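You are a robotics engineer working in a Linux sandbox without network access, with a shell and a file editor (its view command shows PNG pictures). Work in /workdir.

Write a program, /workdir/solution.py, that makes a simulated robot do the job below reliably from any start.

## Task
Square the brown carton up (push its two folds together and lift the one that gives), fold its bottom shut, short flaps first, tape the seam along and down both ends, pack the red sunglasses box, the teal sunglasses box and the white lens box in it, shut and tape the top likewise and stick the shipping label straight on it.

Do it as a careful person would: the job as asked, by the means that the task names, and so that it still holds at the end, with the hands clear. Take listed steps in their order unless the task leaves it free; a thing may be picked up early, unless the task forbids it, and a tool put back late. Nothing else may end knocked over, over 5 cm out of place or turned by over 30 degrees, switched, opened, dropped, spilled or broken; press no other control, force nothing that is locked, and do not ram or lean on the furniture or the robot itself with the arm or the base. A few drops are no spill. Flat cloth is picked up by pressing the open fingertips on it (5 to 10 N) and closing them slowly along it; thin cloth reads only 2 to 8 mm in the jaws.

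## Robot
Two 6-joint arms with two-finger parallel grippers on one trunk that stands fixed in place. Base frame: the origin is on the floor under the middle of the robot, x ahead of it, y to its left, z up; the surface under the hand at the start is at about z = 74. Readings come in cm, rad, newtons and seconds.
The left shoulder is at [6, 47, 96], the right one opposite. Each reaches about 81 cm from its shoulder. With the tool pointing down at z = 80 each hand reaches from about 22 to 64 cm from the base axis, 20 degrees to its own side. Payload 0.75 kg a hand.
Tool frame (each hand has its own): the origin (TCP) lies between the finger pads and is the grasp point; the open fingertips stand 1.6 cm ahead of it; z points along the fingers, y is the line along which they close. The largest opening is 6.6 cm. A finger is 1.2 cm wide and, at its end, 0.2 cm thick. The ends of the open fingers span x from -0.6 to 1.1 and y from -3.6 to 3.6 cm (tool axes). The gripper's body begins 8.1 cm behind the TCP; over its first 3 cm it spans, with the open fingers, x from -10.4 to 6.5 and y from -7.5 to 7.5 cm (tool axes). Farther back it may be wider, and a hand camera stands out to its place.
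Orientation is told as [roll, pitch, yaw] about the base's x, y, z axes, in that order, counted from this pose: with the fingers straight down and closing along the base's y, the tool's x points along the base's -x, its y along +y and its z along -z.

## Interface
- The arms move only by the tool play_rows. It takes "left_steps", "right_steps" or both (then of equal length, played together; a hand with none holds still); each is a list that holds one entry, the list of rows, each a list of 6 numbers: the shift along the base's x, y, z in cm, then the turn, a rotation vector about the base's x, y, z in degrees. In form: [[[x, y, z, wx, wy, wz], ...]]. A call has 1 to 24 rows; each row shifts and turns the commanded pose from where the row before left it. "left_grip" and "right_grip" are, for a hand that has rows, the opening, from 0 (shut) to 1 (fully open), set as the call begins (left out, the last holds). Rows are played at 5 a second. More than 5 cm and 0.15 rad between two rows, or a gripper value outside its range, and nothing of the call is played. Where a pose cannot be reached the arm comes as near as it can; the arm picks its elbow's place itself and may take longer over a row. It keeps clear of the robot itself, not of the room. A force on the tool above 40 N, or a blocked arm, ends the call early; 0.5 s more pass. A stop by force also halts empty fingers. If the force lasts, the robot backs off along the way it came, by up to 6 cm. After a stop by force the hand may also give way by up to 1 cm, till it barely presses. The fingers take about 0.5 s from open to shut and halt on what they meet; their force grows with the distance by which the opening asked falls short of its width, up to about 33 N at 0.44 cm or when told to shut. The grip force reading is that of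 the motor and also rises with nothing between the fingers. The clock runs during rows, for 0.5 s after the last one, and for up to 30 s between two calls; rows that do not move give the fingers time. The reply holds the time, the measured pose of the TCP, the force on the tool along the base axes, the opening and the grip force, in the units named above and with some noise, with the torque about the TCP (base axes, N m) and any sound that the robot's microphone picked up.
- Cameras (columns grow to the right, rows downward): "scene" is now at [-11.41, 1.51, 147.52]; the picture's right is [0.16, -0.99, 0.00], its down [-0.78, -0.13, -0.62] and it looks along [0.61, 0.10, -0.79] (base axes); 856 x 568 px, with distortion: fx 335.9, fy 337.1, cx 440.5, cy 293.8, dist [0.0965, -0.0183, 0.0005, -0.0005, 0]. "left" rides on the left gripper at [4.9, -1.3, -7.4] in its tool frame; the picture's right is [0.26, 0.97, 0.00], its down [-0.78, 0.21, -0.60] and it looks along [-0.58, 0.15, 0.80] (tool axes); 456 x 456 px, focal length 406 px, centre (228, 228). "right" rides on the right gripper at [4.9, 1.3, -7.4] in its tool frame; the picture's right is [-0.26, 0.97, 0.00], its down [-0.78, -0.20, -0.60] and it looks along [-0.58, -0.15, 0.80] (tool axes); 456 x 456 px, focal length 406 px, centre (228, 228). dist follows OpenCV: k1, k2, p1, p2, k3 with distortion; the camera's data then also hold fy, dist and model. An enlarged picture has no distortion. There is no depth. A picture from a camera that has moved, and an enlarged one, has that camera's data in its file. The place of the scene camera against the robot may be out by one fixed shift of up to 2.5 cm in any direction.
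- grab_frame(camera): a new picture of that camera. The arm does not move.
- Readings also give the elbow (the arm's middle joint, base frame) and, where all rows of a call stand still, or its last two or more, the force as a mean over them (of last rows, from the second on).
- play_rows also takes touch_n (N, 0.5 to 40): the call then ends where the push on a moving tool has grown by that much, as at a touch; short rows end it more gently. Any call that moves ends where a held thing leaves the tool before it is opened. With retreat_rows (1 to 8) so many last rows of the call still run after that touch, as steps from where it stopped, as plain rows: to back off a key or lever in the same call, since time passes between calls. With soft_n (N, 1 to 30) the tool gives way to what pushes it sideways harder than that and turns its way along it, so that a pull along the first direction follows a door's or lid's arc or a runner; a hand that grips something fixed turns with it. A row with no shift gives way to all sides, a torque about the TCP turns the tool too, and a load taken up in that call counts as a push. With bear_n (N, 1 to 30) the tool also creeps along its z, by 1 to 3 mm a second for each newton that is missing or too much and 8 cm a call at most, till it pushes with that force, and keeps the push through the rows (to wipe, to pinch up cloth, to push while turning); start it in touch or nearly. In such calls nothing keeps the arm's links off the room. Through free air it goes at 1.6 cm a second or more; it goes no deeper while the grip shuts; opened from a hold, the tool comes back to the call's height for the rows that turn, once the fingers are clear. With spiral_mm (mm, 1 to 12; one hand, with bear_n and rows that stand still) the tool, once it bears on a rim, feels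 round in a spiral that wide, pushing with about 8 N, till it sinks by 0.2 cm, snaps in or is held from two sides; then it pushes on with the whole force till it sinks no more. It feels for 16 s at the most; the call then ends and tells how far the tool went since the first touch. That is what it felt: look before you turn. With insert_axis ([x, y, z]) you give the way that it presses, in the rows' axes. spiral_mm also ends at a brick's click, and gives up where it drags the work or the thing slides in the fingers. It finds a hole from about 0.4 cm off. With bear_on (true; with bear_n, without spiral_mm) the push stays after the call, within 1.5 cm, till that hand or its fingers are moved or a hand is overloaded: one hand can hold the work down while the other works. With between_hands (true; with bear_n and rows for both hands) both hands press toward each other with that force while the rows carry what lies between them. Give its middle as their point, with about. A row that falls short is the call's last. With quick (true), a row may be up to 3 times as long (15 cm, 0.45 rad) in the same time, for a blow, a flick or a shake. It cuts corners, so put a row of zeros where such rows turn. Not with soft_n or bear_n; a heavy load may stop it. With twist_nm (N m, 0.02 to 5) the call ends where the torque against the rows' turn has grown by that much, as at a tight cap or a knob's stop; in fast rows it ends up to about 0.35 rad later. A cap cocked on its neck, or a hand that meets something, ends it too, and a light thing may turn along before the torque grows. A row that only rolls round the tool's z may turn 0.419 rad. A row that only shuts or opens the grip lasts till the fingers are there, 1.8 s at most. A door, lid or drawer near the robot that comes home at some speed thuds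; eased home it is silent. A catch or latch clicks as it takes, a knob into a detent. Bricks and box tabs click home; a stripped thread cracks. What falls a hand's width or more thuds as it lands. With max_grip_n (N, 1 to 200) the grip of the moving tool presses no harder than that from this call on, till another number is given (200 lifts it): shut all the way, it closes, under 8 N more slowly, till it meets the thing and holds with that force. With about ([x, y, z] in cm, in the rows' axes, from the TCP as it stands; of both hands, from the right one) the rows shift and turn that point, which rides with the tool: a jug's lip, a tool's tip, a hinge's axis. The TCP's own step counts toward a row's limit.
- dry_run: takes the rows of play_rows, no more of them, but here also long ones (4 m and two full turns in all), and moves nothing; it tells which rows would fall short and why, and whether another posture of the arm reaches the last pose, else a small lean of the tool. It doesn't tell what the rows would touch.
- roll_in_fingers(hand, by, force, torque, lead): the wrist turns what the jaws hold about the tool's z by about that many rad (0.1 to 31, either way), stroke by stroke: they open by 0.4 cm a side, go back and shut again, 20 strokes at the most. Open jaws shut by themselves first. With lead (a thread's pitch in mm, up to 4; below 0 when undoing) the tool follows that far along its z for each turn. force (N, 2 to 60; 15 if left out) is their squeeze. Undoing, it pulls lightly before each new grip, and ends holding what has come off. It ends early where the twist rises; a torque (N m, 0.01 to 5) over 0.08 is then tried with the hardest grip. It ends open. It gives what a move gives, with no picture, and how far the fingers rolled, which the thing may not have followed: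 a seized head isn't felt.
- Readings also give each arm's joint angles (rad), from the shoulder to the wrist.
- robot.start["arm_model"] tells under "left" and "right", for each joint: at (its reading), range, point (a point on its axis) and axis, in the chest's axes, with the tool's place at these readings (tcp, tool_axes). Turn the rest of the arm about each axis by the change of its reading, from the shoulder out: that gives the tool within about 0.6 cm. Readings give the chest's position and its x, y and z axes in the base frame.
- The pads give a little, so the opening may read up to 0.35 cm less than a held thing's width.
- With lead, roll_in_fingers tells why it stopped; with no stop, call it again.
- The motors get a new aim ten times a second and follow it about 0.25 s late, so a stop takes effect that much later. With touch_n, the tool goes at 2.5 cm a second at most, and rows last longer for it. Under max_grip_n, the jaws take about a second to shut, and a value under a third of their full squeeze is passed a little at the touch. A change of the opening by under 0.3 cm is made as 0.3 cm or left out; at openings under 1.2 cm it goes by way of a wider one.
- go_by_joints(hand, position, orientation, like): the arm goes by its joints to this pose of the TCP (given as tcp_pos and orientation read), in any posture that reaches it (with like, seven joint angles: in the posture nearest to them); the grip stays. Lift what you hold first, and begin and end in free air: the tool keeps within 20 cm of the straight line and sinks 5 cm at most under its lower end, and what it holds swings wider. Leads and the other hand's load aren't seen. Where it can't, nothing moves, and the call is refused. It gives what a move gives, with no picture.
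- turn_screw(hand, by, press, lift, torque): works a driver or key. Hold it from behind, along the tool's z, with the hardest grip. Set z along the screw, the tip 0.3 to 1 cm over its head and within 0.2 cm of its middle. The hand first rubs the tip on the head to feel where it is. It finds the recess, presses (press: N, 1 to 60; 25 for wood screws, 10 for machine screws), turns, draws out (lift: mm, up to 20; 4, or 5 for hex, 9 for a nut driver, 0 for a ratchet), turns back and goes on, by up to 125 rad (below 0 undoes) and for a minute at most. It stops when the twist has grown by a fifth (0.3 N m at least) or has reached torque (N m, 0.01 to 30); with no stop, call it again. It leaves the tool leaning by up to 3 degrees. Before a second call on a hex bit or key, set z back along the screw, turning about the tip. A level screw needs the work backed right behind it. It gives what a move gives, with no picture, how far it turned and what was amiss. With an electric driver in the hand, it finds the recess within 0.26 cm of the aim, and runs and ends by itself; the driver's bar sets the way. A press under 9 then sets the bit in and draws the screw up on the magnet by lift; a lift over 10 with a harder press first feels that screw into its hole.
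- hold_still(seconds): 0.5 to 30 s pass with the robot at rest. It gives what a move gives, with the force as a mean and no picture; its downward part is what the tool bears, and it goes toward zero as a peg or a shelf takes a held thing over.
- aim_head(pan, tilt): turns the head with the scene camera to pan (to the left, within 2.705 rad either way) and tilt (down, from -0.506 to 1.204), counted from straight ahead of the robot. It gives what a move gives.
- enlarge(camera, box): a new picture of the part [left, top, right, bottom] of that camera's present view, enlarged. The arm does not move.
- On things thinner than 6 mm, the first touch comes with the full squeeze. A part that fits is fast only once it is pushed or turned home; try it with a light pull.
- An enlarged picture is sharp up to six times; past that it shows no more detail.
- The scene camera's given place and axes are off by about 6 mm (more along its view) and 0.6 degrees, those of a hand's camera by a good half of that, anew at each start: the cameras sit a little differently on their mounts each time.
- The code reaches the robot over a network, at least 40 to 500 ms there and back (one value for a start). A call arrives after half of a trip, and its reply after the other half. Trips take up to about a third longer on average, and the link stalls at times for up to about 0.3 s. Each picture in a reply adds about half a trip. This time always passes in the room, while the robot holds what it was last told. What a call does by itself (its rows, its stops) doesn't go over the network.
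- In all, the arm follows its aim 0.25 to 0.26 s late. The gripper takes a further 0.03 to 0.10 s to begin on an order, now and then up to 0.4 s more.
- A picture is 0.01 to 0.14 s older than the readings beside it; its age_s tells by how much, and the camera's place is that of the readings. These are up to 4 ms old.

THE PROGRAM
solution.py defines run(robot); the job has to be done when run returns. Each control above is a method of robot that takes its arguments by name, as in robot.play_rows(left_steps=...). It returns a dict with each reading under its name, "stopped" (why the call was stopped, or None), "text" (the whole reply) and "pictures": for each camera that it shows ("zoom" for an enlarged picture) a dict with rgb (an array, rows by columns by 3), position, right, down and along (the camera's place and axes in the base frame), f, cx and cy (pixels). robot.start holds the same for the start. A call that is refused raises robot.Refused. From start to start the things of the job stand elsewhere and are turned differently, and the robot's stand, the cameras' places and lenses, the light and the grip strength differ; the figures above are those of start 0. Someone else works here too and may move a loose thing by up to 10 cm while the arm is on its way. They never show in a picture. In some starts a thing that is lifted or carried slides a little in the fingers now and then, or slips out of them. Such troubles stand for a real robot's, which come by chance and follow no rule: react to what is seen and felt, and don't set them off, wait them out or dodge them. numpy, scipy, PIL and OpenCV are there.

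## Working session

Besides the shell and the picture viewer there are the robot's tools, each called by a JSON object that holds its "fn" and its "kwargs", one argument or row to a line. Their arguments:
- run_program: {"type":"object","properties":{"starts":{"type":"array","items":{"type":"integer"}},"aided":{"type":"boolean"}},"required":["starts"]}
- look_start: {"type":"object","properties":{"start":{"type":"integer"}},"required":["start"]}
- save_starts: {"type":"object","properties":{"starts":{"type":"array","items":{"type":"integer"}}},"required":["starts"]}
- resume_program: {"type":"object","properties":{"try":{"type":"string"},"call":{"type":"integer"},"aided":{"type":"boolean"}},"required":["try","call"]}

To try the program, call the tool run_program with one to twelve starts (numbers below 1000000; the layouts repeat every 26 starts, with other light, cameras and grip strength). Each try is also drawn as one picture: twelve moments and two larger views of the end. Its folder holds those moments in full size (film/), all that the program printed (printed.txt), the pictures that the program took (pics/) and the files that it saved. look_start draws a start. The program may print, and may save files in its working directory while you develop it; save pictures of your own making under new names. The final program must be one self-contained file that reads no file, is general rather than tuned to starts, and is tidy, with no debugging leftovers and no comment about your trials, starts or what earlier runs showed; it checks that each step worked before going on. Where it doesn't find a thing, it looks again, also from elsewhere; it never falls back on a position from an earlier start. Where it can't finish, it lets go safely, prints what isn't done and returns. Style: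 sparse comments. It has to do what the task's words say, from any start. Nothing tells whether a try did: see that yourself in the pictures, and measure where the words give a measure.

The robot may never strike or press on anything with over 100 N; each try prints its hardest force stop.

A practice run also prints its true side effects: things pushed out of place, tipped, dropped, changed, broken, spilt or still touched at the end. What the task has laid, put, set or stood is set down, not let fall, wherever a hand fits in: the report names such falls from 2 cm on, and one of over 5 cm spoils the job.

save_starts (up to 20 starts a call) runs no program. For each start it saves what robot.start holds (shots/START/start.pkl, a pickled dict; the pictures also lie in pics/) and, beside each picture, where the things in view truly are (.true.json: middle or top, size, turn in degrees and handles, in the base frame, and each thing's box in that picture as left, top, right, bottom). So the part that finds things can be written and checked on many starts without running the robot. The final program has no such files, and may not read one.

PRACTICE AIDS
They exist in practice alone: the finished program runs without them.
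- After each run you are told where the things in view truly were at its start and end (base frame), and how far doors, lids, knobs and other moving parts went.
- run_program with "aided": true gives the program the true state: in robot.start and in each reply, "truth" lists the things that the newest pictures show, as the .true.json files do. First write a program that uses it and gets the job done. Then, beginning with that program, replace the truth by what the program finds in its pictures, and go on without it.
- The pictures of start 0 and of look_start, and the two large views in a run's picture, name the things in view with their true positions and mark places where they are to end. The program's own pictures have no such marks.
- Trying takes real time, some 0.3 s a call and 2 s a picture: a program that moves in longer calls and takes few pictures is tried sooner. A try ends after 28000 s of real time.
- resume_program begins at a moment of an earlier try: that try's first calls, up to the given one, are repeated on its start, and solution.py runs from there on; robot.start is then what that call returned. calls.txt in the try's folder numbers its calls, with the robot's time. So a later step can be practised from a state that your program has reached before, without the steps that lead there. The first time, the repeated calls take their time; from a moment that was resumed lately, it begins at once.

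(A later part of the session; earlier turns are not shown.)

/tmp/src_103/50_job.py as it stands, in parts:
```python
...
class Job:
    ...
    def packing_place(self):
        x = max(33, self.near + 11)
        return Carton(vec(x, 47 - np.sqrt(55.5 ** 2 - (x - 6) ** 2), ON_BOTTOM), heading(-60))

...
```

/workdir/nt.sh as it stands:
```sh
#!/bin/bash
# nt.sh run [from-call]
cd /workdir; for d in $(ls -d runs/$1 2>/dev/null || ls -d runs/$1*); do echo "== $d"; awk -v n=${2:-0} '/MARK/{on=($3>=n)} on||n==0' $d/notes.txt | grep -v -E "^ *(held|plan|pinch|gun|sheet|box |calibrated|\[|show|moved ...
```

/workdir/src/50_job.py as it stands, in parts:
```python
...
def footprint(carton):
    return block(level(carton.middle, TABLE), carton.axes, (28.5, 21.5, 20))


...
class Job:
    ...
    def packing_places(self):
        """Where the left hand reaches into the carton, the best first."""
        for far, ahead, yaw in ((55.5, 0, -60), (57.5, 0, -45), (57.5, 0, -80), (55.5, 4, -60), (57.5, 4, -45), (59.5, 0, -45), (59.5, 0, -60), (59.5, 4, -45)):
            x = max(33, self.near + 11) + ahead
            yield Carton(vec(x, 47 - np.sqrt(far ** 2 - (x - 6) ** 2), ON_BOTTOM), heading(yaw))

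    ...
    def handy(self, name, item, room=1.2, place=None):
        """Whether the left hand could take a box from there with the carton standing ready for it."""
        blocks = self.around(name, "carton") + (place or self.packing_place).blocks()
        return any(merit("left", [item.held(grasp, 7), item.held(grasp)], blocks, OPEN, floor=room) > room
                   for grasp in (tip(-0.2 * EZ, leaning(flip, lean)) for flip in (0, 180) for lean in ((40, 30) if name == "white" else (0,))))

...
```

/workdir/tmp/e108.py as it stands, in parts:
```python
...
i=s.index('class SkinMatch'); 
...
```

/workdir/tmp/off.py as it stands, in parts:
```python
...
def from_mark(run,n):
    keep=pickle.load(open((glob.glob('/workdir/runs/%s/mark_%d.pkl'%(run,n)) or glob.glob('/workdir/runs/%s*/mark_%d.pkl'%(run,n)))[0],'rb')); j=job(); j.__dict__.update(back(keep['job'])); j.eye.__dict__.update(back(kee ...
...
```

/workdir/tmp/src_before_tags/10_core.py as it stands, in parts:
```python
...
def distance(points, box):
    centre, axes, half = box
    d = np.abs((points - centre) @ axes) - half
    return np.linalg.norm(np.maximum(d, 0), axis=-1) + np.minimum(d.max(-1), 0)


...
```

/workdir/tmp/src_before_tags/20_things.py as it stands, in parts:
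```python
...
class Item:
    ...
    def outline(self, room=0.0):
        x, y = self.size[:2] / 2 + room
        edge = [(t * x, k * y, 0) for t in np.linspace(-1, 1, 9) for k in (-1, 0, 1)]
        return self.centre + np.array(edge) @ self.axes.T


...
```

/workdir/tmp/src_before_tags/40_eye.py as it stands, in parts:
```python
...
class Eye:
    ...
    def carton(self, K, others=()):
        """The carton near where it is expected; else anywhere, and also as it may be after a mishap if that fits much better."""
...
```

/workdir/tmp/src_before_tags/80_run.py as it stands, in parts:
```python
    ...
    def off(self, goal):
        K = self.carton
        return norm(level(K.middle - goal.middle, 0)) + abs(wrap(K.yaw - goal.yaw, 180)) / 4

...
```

```bash
cd /workdir && sed -n 1,112p src/80_run.py; sed -n 20,66p src/50_job.py
```

```text
    # ------------------------------------------------------------ the steps: each looks, does what is missing and tells when all is done

    def showings(self, side, view):
        """Varied poses in which the shut fingertips stand out against the table, in an order that is quick to go through."""
        dice, found = np.random.default_rng(0), []
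        blocks = self.around() + [block((50, 0, TABLE), np.eye(3), (70, 200, 19))]
        dark = ndimage.maximum_filter(blur(view.colour("black"), 1), int(7 * view.pixels_per_cm(vec(40, 0, TABLE))))
        for _ in range(4000):
            p = dice.uniform((24, -60, 86), (50, 25, 102))
            ray, z = unit(p - view.origin), leaning(dice.uniform(-180, 180), dice.uniform(10, 90))[:, 2]
            behind = view.on_plane(view.project(p), TABLE)
            if abs(z @ ray) > cos(45) or view.at(dark, p) > 0.7 or behind[0] > self.near + 46 or not 4 < self.edge - behind[1] < 116:
                continue
            for pose in (tip(p, tool(z, k * np.cross(z, ray))) for k in (1, -1)):
                balls, q = arm_balls(side, *pose)[6:], postures(side, *pose)[0][0]
                d = balls[:, :3] - p
                hiding = (d @ ray < 0) & (np.linalg.norm(np.cross(d, ray), axis=1) < balls[:, 3] + 2.5)
                if not hiding.any() and margin(side, [pose], q)[0] > 20 and merit(side, [pose], blocks, floor=1.5) > 1.5:
                    found.append((q[3], pose))
                    break
            if len(found) == 14:
                break
        return [pose for _, pose in sorted(found, key=lambda f: f[0])], blocks

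    def calibrate(self):
        rig = self.rig
        rig.state = rig.robot.aim_head(pan=0.0, tilt=0.9)
        self.rest()
        self.near, self.edge = self.eye.table()
        view = self.eye.scene()
        for side in SIDES:
            poses, blocks = self.showings(side, view)
            for pose in poses:
                try:
                    rig.travel(side, [pose], blocks, 0)
                except NoWay:
                    continue
                self.eye.fingertips(side)
            self.rest(side)
        if min(sum(s[0] == side for s in self.eye.sightings) for side in SIDES) < 5:
            raise Trouble("the fingertips aren't to be seen")
        self.eye.calibrate()
        self.near, self.edge = self.eye.table()
        self.packing_place = next(self.packing_places())
        return True

    def feel_table(self, side, about):
        """Touches a free place on the table, which tells how far along the camera's view the fingertips truly are."""
        rig, things, options = self.rig, self.around(), []
        for x, y in product(np.arange(max(self.near + 5, 26), 56, 3), np.arange(self.edge - 5, self.edge - 116, -3)):
            p = vec(x, y, TABLE)
            room = min(distance(p + EZ, b) for b in things)
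            for roll in (0, 90, 180, 270) if room > 3.5 else ():
                R = leaning(azimuth(p - SHOULDER[side]), 10, roll)
                options.append((norm(level(p - about, 0)) / 15 + max(0, 6 - room) / 2, [tip(p + 10 * EZ, R), tip(p, R)]))
        path = self.plan(side, options, things)
        self.enter(side, path, 0)
        rig.move({side: shifted(path[1], 3.5 * EZ)}, speed=8)
        p = rig.touch(side, -6.5 * EZ)
        note("table", side, p)
        if p is not None and abs(p[2] - TABLE) < 2.5:
            self.eye.calibrate(side)
        rig.nudge(side, 8 * EZ)
        self.rest(side)

    def look(self):
        self.rest()
        mishaps = [Carton.lying(PLACE, -90, 90 if self.taped else 20, self.taped > 0), self.station(ON_BOTTOM if self.taped else ON_FLAPS)]
        self.carton = self.eye.carton(self.carton or Carton.lying(PLACE, -90, 2), self.seen + mishaps[:1 + len(self.seen)])
        self.seen = [self.carton]
        return self.carton

    def off(self, goal):
        K = self.carton
        return norm(level(K.middle - goal.middle, 0)) + abs(wrap(K.yaw - goal.yaw, 180)) / 4

    def toward(self, goal, share):
        K = self.carton
        return Carton(K.middle + share * (goal.middle - K.middle), heading(K.yaw + share * wrap(goal.yaw - K.yaw, 180)))

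    def move_tube(self, goal):
        self.done.append("square")
        first_of(self.square, [(self.toward(goal, share),) for share in (1, 0.88, 0.7, 0.4, 0)])

    def prepare(self):
        self.look()
        self.find_gun()
        self.find_label()
        self.find_boxes()
        if "feel" not in self.done:
            self.done.append("feel")
            self.feel_table("left", np.mean([self.items[name].centre for name in BOXES], axis=0))
            return self.feel_table("right", self.items["gun"].at(-10, 6, 0))
        elsewhere, goal = self.flat_spot()
        if self.make_room(goal):
            return False
        if not elsewhere or self.done.count("drag") > 3:
            return True
        self.done.append("drag")
        self.shift_flat(goal)

    def stand(self):
        K = self.look()
        if K.up[2] > 0.5:
            return True
        if K.corner < 65:
            self.open_up()
            self.carton = K = self.eye.carton(self.carton)
        if K.corner >= 26 - 5 * min(3, self.done.count("open")):
            x = max(38, self.near + 13)
            self.stand_up([Carton(vec(x, y, ON_FLAPS), heading(yaw), corner=45) for y, yaw in ((-5, -62), (-7, -50), (-2, -76), (-5, -76))])
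def footprint(carton):
    return block(level(carton.middle, TABLE), carton.axes, (28.5, 21.5, 20))


def arc(pose_at, start, end, step=12.0):
    return [pose_at(t) for t in np.linspace(start, end, int(abs(end - start) / step) + 2)[1:]]


class Job:
    def __init__(self, robot):
        self.rig = Rig(robot)
        self.eye = Eye(self.rig)
        self.near, self.edge = 17.0, 40.0
        self.carton, self.packing_place, self.label, self.label_hold, self.gun_place, self.taped = None, None, None, None, None, 0
        self.items, self.parked, self.lowered, self.packed, self.source = {}, set(), set(), set(), {}
        self.done, self.undone, self.cramped, self.seen, self.bare = [], [], False, [], np.zeros(2)

    # ------------------------------------------------------------ moving about

    def around(self, *without):
        """All that the arms have to keep clear of: the stand, the leaflet, the wall with its shelf, and the things."""
        found = [*STAND, block((self.near + 58.5, self.edge - 60, TABLE + 8), turn(EY, 20), (21, 66, 34))]
        found += [block((self.near + x + 20, 0, z), np.eye(3), (40, 300, h)) for x, z, h in ((62, 100, 120), (39, 150, 34))]
        for name, item in self.items.items():
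            if name not in without:
                found += item.blocks()
        return found + ([] if "carton" in without or self.carton is None else self.carton.blocks())

    def plan(self, side, options, blocks, gap=0.0, others=None):
        best = choose(side, options, blocks, gap, others)
        if best is None or best[0] < 0:
            raise NoPlan("the %s arm finds no way to work there" % side)
        note("plan", side, round(best[0], 2))
        return best[1] if len(best) == 2 else best[1:]

    def station(self, height):
        """Where the carton stands to be shut and taped."""
        return Carton(vec(max(PLACE[0], self.near + 11), PLACE[1], height), heading(SEAM))

    def packing_places(self):
        """Where the left hand reaches into the carton, the best first."""
        for far, ahead, yaw in ((55.5, 0, -60), (57.5, 0, -45), (57.5, 0, -80), (55.5, 4, -60), (57.5, 4, -45), (59.5, 0, -45), (59.5, 0, -60), (59.5, 4, -45)):
            x = max(33, self.near + 11) + ahead
            yield Carton(vec(x, 47 - np.sqrt(far ** 2 - (x - 6) ** 2), ON_BOTTOM), heading(yaw))

    def enter(self, side, path, gap=None):
        self.rig.travel(side, path, self.around(), gap)
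```

```bash
cd /workdir && python3 tmp/pp.py 2 800 108.64:104 108.64:228 >/dev/null 2>&1; ls tmp/m.png; cat tmp/off.py; cat tmp/pp.py | head -30
```

```text
tmp/m.png
import sys, glob, pickle, json, time, types
exec("".join(open(f).read() for f in sorted(glob.glob('/workdir/src/[1-8]*.py'))))
np.set_printoptions(suppress=True,precision=1,linewidth=200,legacy="1.25")
sys.path.insert(0,'/workdir/tmp'); from fake import Fake
N=[]
def note(*a): N.append(a)
def mark(*a): pass
class Planned(Exception): pass
Eye.show=lambda *a,**k:None
def job(near=22,edge=40,k=1):
    j=Job(Fake(types.SimpleNamespace(**globals()),k)); j.near,j.edge=near,edge
    def stop(*a,**k): raise Planned()
    j.approach=stop; return j
def room(f,*a):
    N.clear()
    try: f(*a)
    except Planned: pass
    except NoWay: return N[-1][1] if N and N[-1][0]=='pair' else -9
    return N[-1][1] if N[-1][0]=='pair' else N[-1][2]
def back(o):
    if isinstance(o, tuple) and len(o) == 3 and isinstance(o[0], str) and o[0] == "obj":
        x = object.__new__(globals()[o[1]]); x.__dict__.update(o[2]); return x
    return {k: back(v) for k, v in o.items()} if isinstance(o, dict) else type(o)(map(back, o)) if type(o) in (tuple, list) else o
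def from_mark(run,n):
    keep=pickle.load(open((glob.glob('/workdir/runs/%s/mark_%d.pkl'%(run,n)) or glob.glob('/workdir/runs/%s*/mark_%d.pkl'%(run,n)))[0],'rb')); j=job(); j.__dict__.update(back(keep['job'])); j.eye.__dict__.update(back(keep['eye'])); return j
def put(j,side,q):
    f=j.rig.robot; f.put(side,*reached(side,vec(*q)),vec(*q)); j.rig.state=f.st; j.rig.order[side]=j.rig.reading(side)
def shot(run,call,j,scale=0.5):
    import os,re
    d=sorted(glob.glob('/workdir/runs/%s'%run) or glob.glob('/workdir/runs/%s*'%run))[-1]
    z=sorted(glob.glob(d+'/pics/*zoom.png'),key=lambda f:int(os.path.basename(f).split('_')[0]))
    calls=[int(l.split()[0]) for l in open(d+'/log.txt') if re.match(r'\d+ enlar',l)]
    m=dict(zip(calls[::-1],z[::-1])); f=m[min(c for c in m if c>=call)]
    p=json.load(open(f[:-4]+'.json')); p['rgb']=cv2.imread(f)[:,:,::-1].copy(); return View(p,j.eye.correction,scale)
def draw(view,panels,col=(0,255,0)):
    im=view.rgb.astype(np.uint8).copy()
    for m,u,v in panels: cv2.polylines(im,[view.project(np.array([m+u+v,m+u-v,m-u-v,m-u+v])).round().astype(np.int32)],True,col,1)
    return im
def handshot(run,call,j,hand='left'):
    import os,re
    d=sorted(glob.glob('/workdir/runs/%s'%run) or glob.glob('/workdir/runs/%s*'%run))[-1]
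    z=sorted(glob.glob(d+'/pics/*%s.png'%hand),key=lambda f:int(os.path.basename(f).split('_')[0]))
    calls=[int(l.split()[0]) for l in open(d+'/log.txt') if re.match(r"\d+ grab_ \{'camera': '%s"%hand,l)]
    m=dict(zip(calls[::-1],z[::-1])); f=m[min(c for c in m if c>=call)]
    p=json.load(open(f[:-4]+'.json')); p['rgb']=cv2.imread(f)[:,:,::-1].copy(); return p
def marks(run,tag):
    return [int(l.split()[2]) for l in open(glob.glob('/workdir/runs/%s'%run)[0]+'/notes.txt') if l.split()[:2]==['MARK',tag]]
"""pp.py cols width run:call ... (crop factor in env C)"""
import sys,glob,os,re,cv2,numpy as np
cols,W=int(sys.argv[1]),int(sys.argv[2]); C=float(os.environ.get('C',1)); ims=[]
for a in sys.argv[3:]:
    run,call=a.split(':'); run=run if '_' in run else run[:3]+'_start'+run[4:]
    d=sorted(glob.glob('/workdir/runs/%s'%run))[-1]
    hand=call[0] in 'lr' and {'l':'left','r':'right'}[call[0]]; call=int(call.lstrip('lr'))
    z=sorted(glob.glob(d+'/pics/*%s.png'%(hand or 'zoom')),key=lambda f:int(os.path.basename(f).split('_')[0]))
    calls=[int(l.split()[0]) for l in open(d+'/log.txt') if re.match(r"\d+ grab_ \{'camera': '%s"%hand if hand else r'\d+ enlar',l)]
    m=dict(zip(calls[::-1],z[::-1])); c=min((c for c in m if c>=call),default=max(m)); im=cv2.imread(m[c]); h,w=im.shape[:2]
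    im=im[int(h*(1-C)/2):int(h*(1+C)/2),int(w*(1-C)/2):int(w*(1+C)/2)]; H=W*2//3; s=min(W/im.shape[1],H/im.shape[0]); im=cv2.resize(im,None,fx=s,fy=s,interpolation=cv2.INTER_AREA)
    o=np.zeros((H,W,3),np.uint8); o[:im.shape[0],:im.shape[1]]=im[:H,:W]; cv2.putText(o,'%s:%d'%(run[2:3]+run[9:],c),(3,14),0,0.5,(0,255,255)); ims.append(o)
ims+=[0*ims[0]]*(-len(ims)%cols); cv2.imwrite('/workdir/tmp/m.png',np.vstack([np.hstack(ims[i:i+cols]) for i in range(0,len(ims),cols)]))
```

View /workdir/runs/108_start64/film.png

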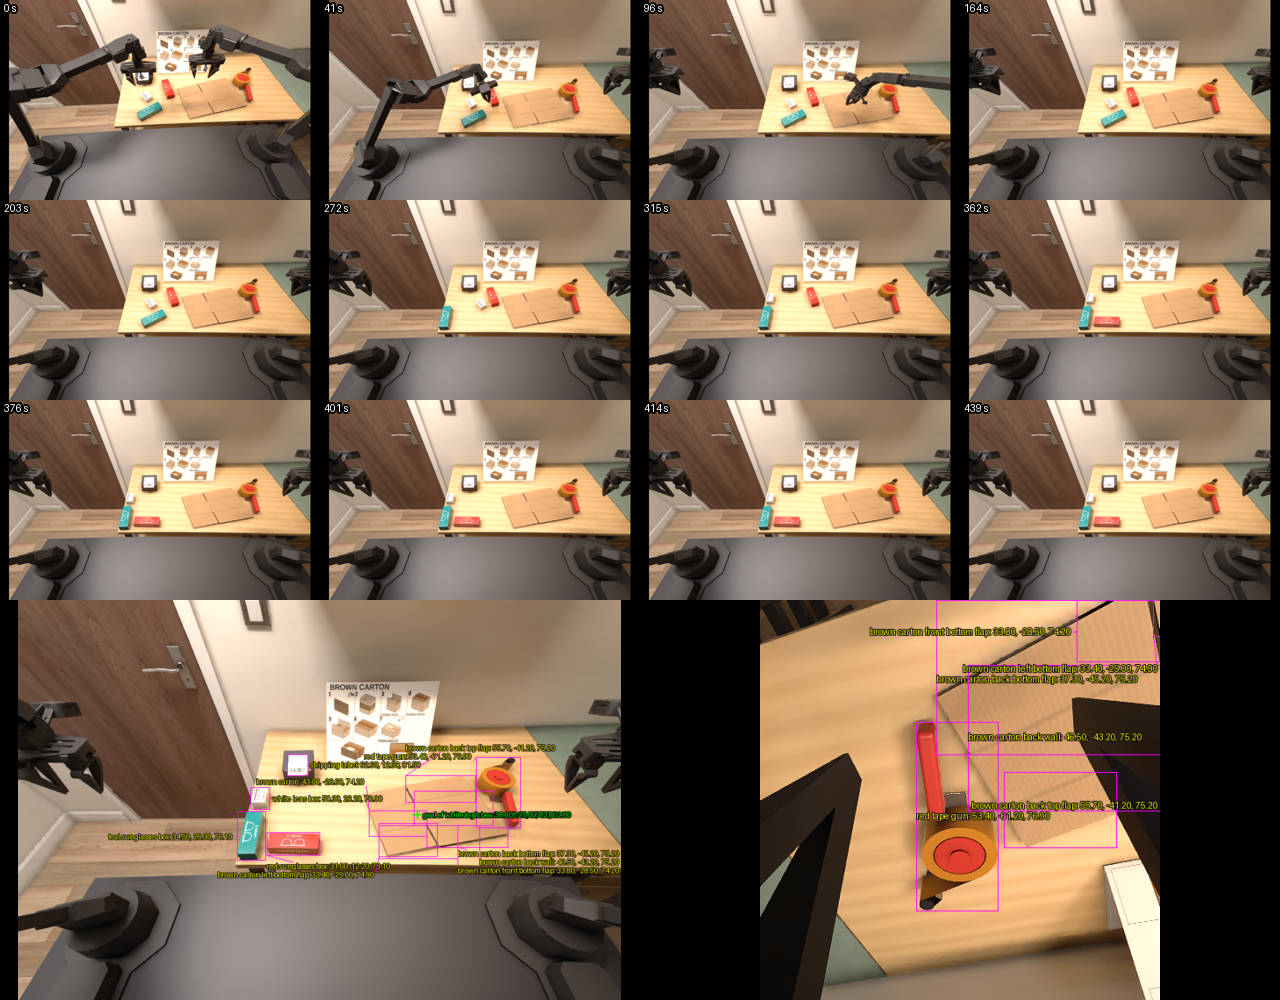

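```bash
cd /workdir && sed -n 112,252p src/80_run.py; W=150 ./nt.sh 108_start62 | tail -60
```

```text
            self.stand_up([Carton(vec(x, y, ON_FLAPS), heading(yaw), corner=45) for y, yaw in ((-5, -62), (-7, -50), (-2, -76), (-5, -76))])

    def shut(self):
        K = self.look()
        goal, cramped, self.cramped = self.station(K.middle[2]), self.cramped, False
        short, long = ([K.flaps[kind, k] for k in (-1, 1)] for kind in ("short", "long"))
        if K.lies:
            self.turn_over() if self.taped else self.stand()
        elif max(short) < 20 and (abs(K.corner - 90) > 4 or self.off(goal) > 3.5 - 2 * cramped and self.done.count("square") < 4):
            self.move_tube(goal)
        elif self.off(goal) > 7 - 5 * cramped:
            self.shift(goal)
        elif min(short) < 22:
            self.fold()
        elif min(short) < 66 and max(long) < 25 and self.done.count("tuck") < 2:
            self.tuck(134 if K.middle[2] == ON_FLAPS else 127)
        elif min(long) < 25 and "press" not in self.done:
            self.bend_long([k for k in (-1, 1) if K.flaps["long", k] < 25], max(long) < 25)
        elif self.done.count("press") < 1 + (min(long) < 42):
            self.press_long()
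        else:
            return True

    def tape(self):
        K = self.look()
        stroke, cramped, self.cramped = Stroke(self.eye, K), self.cramped, False
        (top, ends), goal, strokes = self.tape_seen(stroke), self.station(K.middle[2]), self.done.count("stroke")
        if top.all() and (ends.all() or ends[:, :2].all() and strokes >= 3 or strokes >= 5):
            if not ends[:, :2].all():
                self.undone.append("tape down both ends")
            self.taped += 1
            return True
        if self.done[-1:] == ["stroke"] and top.sum() > 6:
            self.bare += ~ends.all(axis=1)
            self.done.append("check")
        if K.sealed and top.sum() < 4:
            K.flaps = dict(zip(FLAPS, (86.0, 86.0, 55.0, 55.0)))
            return False
        if self.off(goal) > 2 and (cramped or K.middle[0] < self.near + 9.5 or roomiest("right", stroke.path())[0] < 10):
            return self.shift(goal)
        self.rest()
        self.find_gun()
        try:
            self.take_gun()
        except NoPlan:
            return self.fetch_gun()
        self.lay_tape(stroke)
        self.done.append("stroke")
        self.return_gun()

    def tidy(self):
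        self.look()
        return not self.gun_astray() or self.fetch_gun()

    def turn_over(self):
        """Upside down the carton has the same outline as upright: the tape tells them apart."""
        K, P, W = self.look(), self.packing_place, self.station(ON_BOTTOM)
        if K.lies:
            return self.stand_up([Carton(P.middle + t * (W.middle - P.middle), heading(P.yaw + t * wrap(W.yaw - P.yaw, 180))) for t in (0, 0.3, 0.6, 1)])
        inverted = Carton(level(K.middle, ON_FLAPS), K.a, EZ, K.corner, dict.fromkeys(FLAPS, 90.0))
        self.carton = inverted if self.eye.taped_over(inverted) else K if K.based else Carton(level(K.middle, ON_BOTTOM), K.a)
        self.seen = [self.carton]
        if self.carton.based:
            return True
        try:
            first_of(self.tip_over, [(vec(max(40, self.near + 11) + x, y, 0), yaw) for x, y, yaw in ((0, -15, -45), (0, -15, -54), (-2, -16, K.yaw))])
        except NoPlan:
            self.shift(self.station(ON_FLAPS))

    def fill(self):
        K = self.look()
        if set(BOXES) - set(self.items):
            self.packed |= self.eye.inside(self.peek("left", K.middle, far=28), K) - set(self.items)
            self.rest()
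        missing = [name for name in BOXES if name not in self.packed]
        if not missing:
            return True
        if self.off(self.packing_place) > 3 and self.done[-2:] != ["square"] * 2:
            return self.move_tube(self.packing_place)
        try:
            self.find_boxes(missing)
        except Trouble:
            hidden = self.lowered - self.packed - set(self.items)
            if not hidden:
                raise
            self.packed |= hidden
            return False
        self.done.append("pack")
        try:
            self.pack(missing[0], LANES[missing[0]])
        except NoPlan:
            try:
                self.park(missing[0], self.work_zones())
            except NoPlan:
                if not self.give_way(missing[0], missing):
                    raise
                self.move_tube(self.packing_place)

    def stick(self):
        K = self.look()
        label = self.eye.label_on(K)
        if label:
            self.rub_label(label)
            if abs(wrap(label.yaw - K.yaw, 90)) > 8:
                self.undone.append("stick the label on straight")
            return True
        held = self.label_hold is not None and self.label_in_hand()
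        if not held:
            self.rest()
            self.find_label()
            try:
                self.take_label()
            except NoPlan:
                return self.shift(Carton(K.middle - 4 * EY, K.a))
            held = self.label_in_hand()
        if not held:
            raise Trouble("the label isn't in the hand")
        self.lay_label(*held)

    def let_go(self):
        """Puts back what the hands hold and takes them away."""
        rig = self.rig
        for side in SIDES:
            with suppress(Trouble, rig.robot.Refused):
                if len(rig.load[side]) and 1 < rig.gap(side) < OPEN - 0.5:
                    rig.nudge(side, 8 * EZ, speed=5)
                    self.put_back(side)
            if rig.load[side] is not LABEL_BALLS:
                with suppress(Trouble):
                    rig.grip(side, max(3.0, min(OPEN, rig.gap(side) + 2)))
                rig.load[side] = NO_LOAD
        self.rest()

    def put_back(self, side):
        if self.source[side] is None:
            return self.return_gun()
        self.enter(side, [shifted(self.source[side], 7 * EZ), self.source[side]])
        self.set_down(side, self.source[side])
        self.rig.nudge(side, 8 * EZ)

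    def persist(self, step, rounds):
 press 0.0 0.03 33.5
 WALL 539 aim [9.87 -0.36 -0.66 30] free [11.25 0.07 -3.43] true [11.76 0.42 -3.74] rise 32 axis [0.02 1 0.03]
 press 0.4 0.0 32.5
 WALL 549 aim [9.92 -0.35 -3.13 30] free [10.77 -0.02 -4.52] true [11.8 0.33 -5.05] rise 34 axis [0.04 1 -0]
@567 LOOK 571 z88 [39.7 -17.4 -39.2 89.6 90 90 90 90] | truth None None {}
 tape [1 1 1 1 1 1 1 1 1 1 1 1] [1 1 1] [1 1 0]
 gap gun 2.2
 press 0.02 0.1 32.9
 WALL 623 aim [-9.98 -1.25 -4.96 114] free [-11.59 0.06 -7.81] true [-11.59 0.06 -7.81] rise 114 axis [-0 1 0.04]
 press 0.6 0.07 33.1
 WALL 692 aim [9.38 -0.49 -1 30] free [10.64 0.04 -3.36] true [11.57 0.44 -3.46] rise 32 axis [0.01 1 0.02]
 press 0.4 0.0 32.8
 WALL 702 aim [9.31 -0.28 -3.35 30] free [10.27 -0.03 -4.39] true [12.06 0.48 -3.97] rise 33 axis [0.01 1 -0]
@719 LOOK 723 z88 [41.4 -18.2 -35.9 89.6 90 90 90 90] | truth None None {}
 tape [1 1 1 1 1 1 1 1 1 1 1 1] [1 1 1] [1 1 1]
@727 LOOK 730 z88 [41.3 -18.1 -35.9 89.6 90 90 90 90] | truth None None {}
@732 LOOK 735 z88 [41.4 -18.1 -35.9 89.6 90 90 90 90] | truth None None {}
 pair 0.95
@759 LOOK 762 lies [44.3 -11.4 -47.5 90 0 0 0 0] | truth None None {}
@778 LOOK 783 z79 [38.4 -15.7 -41.2 90 3.2 -0.6 0.4 0] | truth None None {}
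@784 LOOK 787 z79 [38.1 -15.9 -41 90 4.1 -2.8 2.7 -2.2] | truth None None {}
 pair 2.0
@801 LOOK 805 z79 [36.5 1.4 -58.2 90 6.4 -3.1 2.6 -3.2] | truth None None {}
 gap red 5.28
@832 LOOK 836 z79 [35.5 3 -57.5 90 4.1 -2.7 4.7 -1.6] | truth None None {}
 inside {'red': 42.75, 'teal': 0.0, 'white': 0.0}
 pair 2.0
@855 LOOK 860 z79 [37 2.2 -59.9 90 5.1 -4.2 1.4 -3.7] | truth None None {}
 inside {'red': 42.75, 'teal': 0.0, 'white': 0.0}
 gap teal 5.35
@887 LOOK 891 z79 [35.9 3.4 -63.7 90 4.8 -2.6 0.5 -1.4] | truth None None {}
 inside {'red': 42.75, 'teal': 29.5, 'white': 0.0}
 pair 2.0
@909 LOOK 913 z79 [37.2 2 -60.5 90 5.4 -4.5 0.4 -2.6] | truth None None {}
 inside {'red': 45.75, 'teal': 25.5, 'white': 0.0}
 pair 2.0
@934 LOOK 939 z79 [37.7 1.8 -61.5 90 3 -2.8 3.1 -1.5] | truth None None {}
 inside {'red': 44.0, 'teal': 24.75, 'white': 0.0}
 pair 2.0
@961 LOOK 966 z79 [37.2 1.9 -59.8 90 3.7 -2.4 0.5 -4.7] | truth None None {}
 inside {'red': 46.25, 'teal': 26.5, 'white': 0.0}
 pair 2.0
@988 LOOK 993 z79 [37.1 2.2 -60.4 90 5 -3.6 0 -2.4] | truth None None {}
 inside {'red': 43.75, 'teal': 26.75, 'white': 0.0}
 pair 2.0
@1015 LOOK 1020 z79 [37 1.9 -59.8 90 2 -2.7 1.5 -4] | truth None None {}
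 inside {'red': 46.0, 'teal': 25.25, 'white': 0.0}
 pair 2.0
@1042 LOOK 1047 z79 [37.3 1.7 -60.7 90 2.6 -1.2 0 -3.1] | truth None None {}
 inside {'red': 45.25, 'teal': 28.75, 'white': 0.0}
 pair 2.0
@1069 LOOK 1074 z79 [37.1 2.1 -61.1 90 5.7 -5.3 0.6 -2.5] | truth None None {}
 inside {'red': 47.0, 'teal': 27.25, 'white': 0.0}
 pair 2.0
@1096 LOOK 1101 z79 [37.2 2.1 -60.6 90 5.9 -3.9 -0.2 -2.5] | truth None None {}
 inside {'red': 46.0, 'teal': 26.0, 'white': 0.0}
 pair 2.0
@1123 LOOK 1128 z79 [37 2.2 -60.2 90 5.3 -4.8 0.3 -0.1] | truth None None {}
 inside {'red': 46.0, 'teal': 25.25, 'white': 0.0}
 pair 2.0
```

```bash
cd /workdir && W=150 ./nt.sh 108_start62 | head -16; cat > tmp/h1.py <<'EOF'
exec(open('/workdir/tmp/off.py').read())
for n in (784,887,909,934):
    j=from_mark('108_start62',n)
    print(n,'near',j.near,j.edge,'P',j.packing_place.middle,j.packing_place.yaw,'K',j.carton.middle,j.carton.yaw,j.done,{k:(i.centre,round(i.yaw)) for k,i in j.items.items()},j.parked)
j=from_mark('108_start62',934)
for P in j.packing_places():
    print(P.middle,P.yaw,[j.handy('white',j.items['white'],r,P) for r in (1.2,0.6,0.3)],distance(j.items['white'].outline(),footprint(P)).min())
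EOF
python3 tmp/h1.py; grep -n -A22 "def grasps" src/20_things.py; sed -n 150,180p src/50_job.py
```

```text
== runs/108_start62
@81 LOOK 85 lies [43.1 -16.6 -64.6 2 0 0 0 0] | truth None None {}
 table left [52.57 16.13 75.16]
 table right [37.31 -50.08 74.14]
@107 LOOK 110 lies [42.7 -16.5 -64.4 2 0 0 0 0] | truth None None {}
 park red left [0 0 -1] [54 32.25 76.1] 0
 gap red 5.28
@136 LOOK 139 lies [42.8 -16.9 -63.8 2 0 0 0 0] | truth None None {}
 park white left [0.57 -0.39 -0.72] [46.5 15.75 76] 90
 gap white 5.49
@166 LOOK 169 lies [42.6 -16.4 -63.8 2 0 0 0 0] | truth None None {}
 pair 1.47
@191 LOOK 196 lies [41.5 -11 -63.5 2 0 0 0 0] | truth None None {}
@204 LOOK 207 lies [41.3 -10.5 -63.5 2 0 0 0 0] | truth None None {}
 push 0.0 2.27
 push 0.03 2.29
784 near 26.5 36.25 P [37.5  1.3 79.5] -59.99999999999999 K [ 38.4 -15.7  79.5] -41.19191474553645 [] {'feeder': (array([64.8, 14.9, 77.8]), 7), 'teal': (array([40.7, 25.2, 76.1]), 0), 'red': (array([54.6, 32.3, 76.1]), 0), 'white': (array([46.3, 16.2, 76. ]), 80), 'gun': (array([ 50.7, -54. ,  76.9]), 14)} {'red', 'white'}
887 near 26.5 36.25 P [37.5  1.3 79.5] -59.99999999999999 K [37.   2.2 79.5] -59.864396596563 ['square', 'pack', 'square', 'pack'] {'feeder': (array([64.8, 14.9, 77.8]), 7), 'white': (array([68.5, 17.4, 76. ]), 7), 'gun': (array([ 50.7, -54. ,  76.9]), 14)} {'red', 'white'}
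909 near 26.5 36.25 P [37.5  1.3 79.5] -59.99999999999999 K [37.5  1.3 79.5] -59.99999999999999 ['square', 'pack', 'square', 'pack', 'square'] {'feeder': (array([64.8, 14.9, 77.8]), 7), 'white': (array([68.5, 17.4, 76. ]), 7), 'gun': (array([ 50.7, -54. ,  76.9]), 14)} {'red', 'white'}
934 near 26.5 36.25 P [37.5  1.3 79.5] -59.99999999999999 K [37.5  1.3 79.5] -59.99999999999999 ['square', 'pack', 'square', 'pack', 'square', 'pack', 'square'] {'feeder': (array([64.8, 14.9, 77.8]), 7), 'white': (array([68.6, 17.4, 76. ]), 6), 'gun': (array([ 50.7, -54. ,  76.9]), 14)} {'red', 'white'}
[37.5  1.3 79.5] -59.99999999999999 [False, False, False] 19.97130995206135
[37.5 -1.1 79.5] -45.0 [False, False, False] 19.98000495780758
[37.5 -1.1 79.5] -80.0 [False, False, False] 19.393572645557082
[41.5  4.3 79.5] -59.99999999999999 [False, False, False] 14.990618027033413
[41.5  1.8 79.5] -45.0 [False, False, False] 15.121246313110444
[37.5 -3.5 79.5] -45.0 [False, False, False] 21.658438849567176
[37.5 -3.5 79.5] -59.99999999999999 [False, False, False] 22.36284956271755
[41.5 -0.7 79.5] -45.0 [False, False, False] 16.90076116193976
29:    def grasps(self, skew=False):
30-        """Ways to take a box by its long sides: (cost, pose in its own axes). Skew ones reach farther, but hold it less exactly."""
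31-        skews = list(product((0, -10, 10, -20, 20), (0, -12, 12))) if skew else [(0, 0)]
32-        return [(abs(lean) / 50 + abs(aside) / 12 + abs(twist) / 15, tip(-0.2 * EZ, turn(EZ, twist) @ turn(EX, aside) @ leaning(flip, lean)))
33-                for flip in (0, 180) for lean in range(-50, 51, 10) for aside, twist in skews]
34-
35-    def held(self, grasp, lift=0.0):
36-        return self.at(*grasp[0]) + lift * EZ, self.axes @ grasp[1]
37-
38-    def balls(self, grasp):
39-        """The box as balls in the axes of the hand that holds it."""
40-        along = np.linspace(-1, 1, 5)[:, None] * EX * (self.size[0] / 2 - 2.4)
41-        return np.c_[(along - grasp[0]) @ grasp[1], np.full(5, 3.0)]
42-
43-    def outline(self, room=0.0):
44-        x, y = self.size[:2] / 2 + room
45-        edge = [(t * x, k * y, 0) for t in np.linspace(-1, 1, 9) for k in (-1, 0, 1)]
46-        return self.centre + np.array(edge) @ self.axes.T
47-
48-
49-class Carton:
50-    """The tube of four walls: a runs along the long ones, b along the short ones and up to the flaps in work.
51-
        rig = self.rig
        rig.move({side: shifted(pose, height * EZ)}, speed=6)
        rig.settle(side, pose[0] + height * EZ)
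        rig.touch(side, (pose[0][2] + 0.5 - rig.pose(side)[0][2]) * EZ, 9)
        note("reach", rig.pose(side)[0] - pose[0])
        return rig.pose(side)[0][2] < pose[0][2] + 1.1

    def take(self, name, side, grasp):
        """Takes a box and lifts it. If a finger lands on its top, the hand tries a little to either side."""
        rig, item = self.rig, self.items[name]
        self.enter(side, [item.held(grasp, lift) for lift in (7, 0)], OPEN)
        for dodge in (0, 0.6, -0.6, 1.2, -1.2):
            pose = shifted(item.held(grasp), dodge * level(item.held(grasp)[1][:, 1], 0))
            down = self.reach_down(side, pose, 4.5 if dodge else 5.5)
            if dodge == 0 and self.eye.box_moved(name, item):
                break
            if down:
                rig.grip(side, 0, max_grip_n=10)
                rig.grip(side, 0)
                note("gap", name, rig.gap(side))
                if 3.3 < rig.gap(side) < item.size[1] + 1.4:
                    rig.load[side], self.source[side] = self.items.pop(name).balls(grasp), pose
                    rig.nudge(side, 8 * EZ, speed=10)
                    return
                rig.grip(side, OPEN)
                break
            rig.nudge(side, 3 * EZ, speed=6)
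        rig.nudge(side, 8 * EZ, speed=6)
        raise Trouble("the %s box isn't where it was" % name)

    def set_down(self, side, pose):
```

```bash
cd /workdir && W=150 ./nt.sh 108_start66 | tail -42
```

```text
@1255 LOOK 1259 z79 [39.8 -15 -39.2 90 73.2 75 1.4 -2.1] | truth None None {}
 left -1 0.1 1.86 0.5087518980240193
 left 1 2.0 1.6 0.7616008908736376
 right -1 -6.46 -1.62 0.4149458395585044
 right 1 -12.34 -5.77 0.3528052489955875
@1279 LOOK 1284 z79 [38.8 -14.9 -41.3 90 83.4 88.1 1.6 40.4] | truth None None {}
 left -1 2.0 1.88 0.740758576840006
 right -1 2.0 -0.91 0.4149458395585044
@1301 LOOK 1306 z79 [38.4 -14.9 -45.2 90 86.6 91.2 42.8 42] | truth None None {}
 pair 2.0
@1315 LOOK 1319 z79 [38.4 -14.8 -45.1 90 84.8 85.6 50.6 54.9] | truth None None {}
@1319 LOOK 1322 z79 [38.4 -14.8 -45.1 90 84.4 84.9 52.1 53.3] | truth None None {}
 tape [0 0 0 0 0 0 0 0 0 0 0 0] [0 0 0] [0 0 0]
 pair 1.8
@1341 LOOK 1346 z79 [78.9 -7.8 -80.8 90 90.6 66.9 51.4 49.8] | truth None None {}
 tape [0 0 0 0 0 0 0 0 0 0 0 0] [0 0 0] [0 0 0]
 pair -4.11
 TROUBLE 1347 the arms find no way to work together there
@1351 LOOK 1355 z79 [79.2 -8.1 -83.9 90 33.9 78.5 59.4 51.3] | truth None None {}
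 tape [0 0 0 0 0 0 0 0 0 0 0 0] [0 0 0] [0 0 0]
 pair -5.78
 TROUBLE 1356 the arms find no way to work together there
@1360 LOOK 1364 z79 [79.3 -8.5 -83.7 90 33.7 83 56.6 52] | truth None None {}
 tape [0 0 0 0 0 0 0 0 0 0 0 0] [0 0 0] [0 0 0]
 pair -5.92
 TROUBLE 1365 the arms find no way to work together there
@1369 LOOK 1373 z79 [79.2 -9 -83.9 90 26.6 84 60.7 68.7] | truth None None {}
 tape [0 0 0 0 0 0 0 0 0 0 0 0] [0 0 0] [0 0 0]
 pair -6.17
 TROUBLE 1374 the arms find no way to work together there
@1378 LOOK 1382 z79 [79.5 -9 -84.4 90 26.4 85.2 62.1 69.3] | truth None None {}
 tape [0 0 0 0 0 0 0 0 0 0 0 0] [0 0 0] [0 0 0]
 pair -4.6
 TROUBLE 1383 the arms find no way to work together there
@1387 LOOK 1391 z79 [79.5 -9 -84.5 90 31.4 85 62.1 70.3] | truth None None {}
 tape [0 0 0 0 0 0 0 0 0 0 0 0] [0 0 0] [0 0 0]
 pair -4.74
 TROUBLE 1392 the arms find no way to work together there
@1396 LOOK 1400 z79 [79.5 -9.1 -86 90 26.3 84.5 65.2 69.4] | truth None None {}
 tape [0 0 0 0 0 0 0 0 0 0 0 0] [0 0 0] [0 0 0]
 pair -5.06
 TROUBLE 1401 the arms find no way to work together there
```

```bash
cd /workdir && W=170 ./lg.sh 1322 1346 108_start66; python3 tmp/pp.py 3 530 108.66:1322 108.66:1332 108.66:1334 108.66:1336 108.66:1338 108.66:1345; sed -n 220,256p src/40_eye.py; sed -n 92,148p src/50_job.py
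```

```text
1322 enlar {camera: scene} 
1323 enlar {camera: scene} 
1324 {left_grip: 1.0} L d[0 0 -0] tip[27.4 52.7 106.2] F[2 0 0] g6.6 
1325 L d[2.6 -53.7 -16.6] tip[30.8 -1.3 89.9] F[-2 2 1] g6.6 
1326 L d[-4.4 -2.6 -1.7] tip[26.2 -4.1 88.1] F[-1 3 1] g6.6 
1327 {right_grip: 1.0} R d[0 -0 -0] tip[26.9 -52.7 105.7] F[0 -1 -0] g6.6 
1328 R d[20.7 24.5 -20.5] tip[46.6 -27.1 86.1] F[-4 -1 0] g6.6 
1329 enlar {camera: scene} 
1330 L d[2 -2.2 -4.1] tip[28 -6.2 84] F[-2 4 2] g6.6 R d[-2.3 2.1 -3.9] tip[44.9 -25.1 82.6] F[2 -0 1] g6.6 
1331 L d[0.3 -0.6 0.8] tip[28.3 -6.8 84.6] F[-1 3 1] g6.6 
1332 R d[0.1 0.1 0.4] tip[44.8 -25 82.4] F[2 -2 -1] g6.6 
1333 L d[1.1 -1.1 0] tip[29.4 -7.9 84.7] F[-3 6 3] g6.6 R d[-1.1 1 0] tip[43.8 -24.1 82] F[7 -4 1] g6.6 
1334 L d[0.4 -0.4 0] tip[29.5 -8.1 84.7] F[-9 20 8] g6.6 R d[-0.4 0.3 0] tip[43.8 -24.3 82] F[10 -10 1] g6.5 
1335 L d[0.4 -0.4 0] tip[29.7 -8.4 84.7] F[-15 28 13] g6.6 R d[-0.4 0.3 0] tip[44 -24.6 82] F[15 -16 2] g6.5 
1336 L d[0.1 0 2.5] tip[29.9 -8.4 84.9] F[-2 4 -3] g6.6 R d[0 -0 2.5] tip[43.1 -23.4 83.9] F[5 -1 -3] g6.6 
1337 L d[1.9 -2.1 0.1] tip[32.1 -10.7 87.3] F[-2 4 1] g6.6 R d[3.9 -0.2 -0.1] tip[46.7 -23.5 85] F[-4 -2 1] g6.6 
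1338 L d[-0 -0 -2.5] tip[32.4 -11.2 87] F[-2 6 14] g6.5 R d[-0 0 -2.5] tip[46.7 -23.6 82.6] F[-2 -2 1] g6.6 
1339 L d[-3.6 2.8 -0] tip[29.7 -8.6 86.5] F[3 -2 12] g6.4 R d[3.7 -2.7 -0] tip[50.1 -25.8 82.4] F[-5 -1 1] g6.6 
1340 enlar {camera: scene} 
1341 L d[-2.2 1.9 7.1] tip[26.5 -5.7 89.4] F[1 0 -4] g6.6 R d[2.6 -1.8 6.9] tip[52.5 -27.5 87.1] F[0 1 -1] g6.6 
MARK tape
1342 L d[1.6 58.2 14.4] tip[27.6 52.7 106] F[3 0 -1] g6.6 
1343 L d[-0 -0 0] tip[27.6 52.7 106] F[3 1 -2] g6.6 
1344 R d[-26.8 -23.8 17.2] tip[27.1 -52.7 105.9] F[3 -1 2] g6.6 
1345 enlar {camera: scene} 
1346 enlar {camera: scene} 
    def fit_box(match, name, guess, spread, size):
        q, score, share = match.search(lambda q: box_panels(q, size, TABLE, name != "white"), guess, spread, 600)
        return score * (1.06 if tuple(size) == BOXES[name] else 1), share, Item(q, q[2], size)

    def boxes(self, view, names, avoid, K):
        """The boxes on the table, on whichever face they lie."""
        found = {}
        before = self.shape(K)(self.row(K)[None])[0][0] if K.corner > 14 else ()
        match = Match(view, vec(45, 10, TABLE), "red", 0.4, self.arms(view), before)
        for name in names:
            x, y, z = BOXES[name]
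            likeness = view.colour(name)
            match.colour = 0.4 * (2 * likeness - 1)
            places = self.spots(view, likeness, TABLE + 3.5, (x + y) / 2.5, avoid)
            fits = [self.fit_box(match, name, (p[0], p[1], 0), (x / 10, x / 10, 60), BOXES[name]) for p in places]
            for _, _, item in sorted(fits, key=lambda f: -f[0])[:2]:
                close = self.closer(view, item.centre, x / 2 + 5)
                fine = Match(close, item.centre, name, 0.4, self.arms(close), before)
                sizes = [(x, y, z), (x, z, y)] + [(y, z, x), (z, y, x)] * (x < 10)
                fits = [self.fit_box(fine, name, (*item.centre[:2], item.yaw), (0.6, 0.6, 8), size) for size in sizes]
                score, share, item = max(fits, key=lambda f: f[0])
                note("box", name, item.centre, [(round(f[0]), round(f[1], 2)) for f in fits])
                if share > (0.5 if item.size[2] < 6 else 0.68) and score > 1.5 * x and item.centre[0] < self.near + 43:
                    found[name] = item
                    break
        return found

    def inside(self, view, K):
        """The boxes that are to be seen in the open carton. The glare on the long ones is not taken for the white one."""
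        grid = K.middle + np.array(list(product(np.arange(-11, 11.1, 0.5), np.arange(-7.5, 7.6, 0.5), [-0.8]))) @ K.axes.T
        grain = view.pixels_per_cm(K.middle) * 0.6
        seen = {name: view.at(opened(view.colour(colour) > 0.5, grain), grid) for name, colour in zip(BOXES, ("red", "teal", "pale"))}
        along = (grid - K.middle) @ K.a * -np.sign(K.a[1])
        seen["white"] &= along > 1.5 + percentile(along, seen["red"] | seen["teal"], 98)
        note("inside", {name: 0.25 * cells.sum() for name, cells in seen.items()})
        return {name for name, cells in seen.items() if 0.25 * cells.sum() > 5}

    def peek(self, side, target, toward=EZ, far=32):
        """The view of a hand's camera onto a point, from about this direction."""
        k = 1 if side == "left" else -1
        lens, sight = vec(4.9, -1.3 * k, -7.4), tool(vec(-0.58, 0.15 * k, 0.8), EY)
        options = []
        for (yaw, tilt), roll in product([(0, 0), *product(range(0, 360, 60), (0.2, 0.5))], range(0, 360, 45)):
            R = tool(-toward - tilt * heading(yaw), heading(roll))
            options.append((3 * tilt, [(target - far * R[:, 2] - R @ sight.T @ lens, R @ sight.T)]))
        self.enter(side, self.plan(side, options, self.around(), OPEN), OPEN)
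        return self.eye.hand(side)

    def views(self, side, last):
        """The scene camera's view, and then others from a hand: where things were last seen, and over its half of the table."""
        yield self.eye.scene()
        for p in [*last] + [vec(self.near + x, self.edge - y, TABLE) for x, y in product((14, 34), (14, 36) if side == "left" else (92, 70))]:
            with suppress(NoWay):
                yield self.peek(side, p, far=40)

    def find(self, side, what, finder, last=()):
        for view in self.views(side, last):
            found = finder(view)
            if found:
                return found
        raise Trouble("%s isn't to be seen" % what)

    def find_gun(self):
        """Adds views until they show clearly how the gun lies."""
        matches, last, gun = [], [], None
        for view in self.views("right", last):
            score, seen = self.eye.gun(view, self.carton, matches, last)
            last[:] = [seen.centre] if seen else last
            gun = seen if score > GUN_SURE / 4 else gun
            if score * max(1, 0.8 * len(matches)) > GUN_SURE:
                break
        if gun is None:
            raise Trouble("the tape gun isn't to be seen")
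        self.items["gun"] = gun

    def find_label(self):
        self.label = self.find("left", "the label", self.eye.label_on_feeder)
        self.items["feeder"] = Item(self.label.at(1.4, 0, 0), self.label.yaw, FEEDER)

    def find_boxes(self, names=tuple(BOXES)):
        K, missing = self.carton, set(names)
        avoid = [self.items[name].block(1.5) for name in ("gun", "feeder")] + [block(K.middle, K.axes, (24, 17, 11))] * (not K.lies)

        def finder(view):
            found = self.eye.boxes(view, sorted(missing), avoid, K)
            self.items.update(found)
            missing.difference_update(found)
            return not missing

        self.find("left", "a box", finder, (self.items[name].centre for name in BOXES if name in missing and name in self.items))

    # ------------------------------------------------------------ the boxes

    def reach_down(self, side, pose, height):
```

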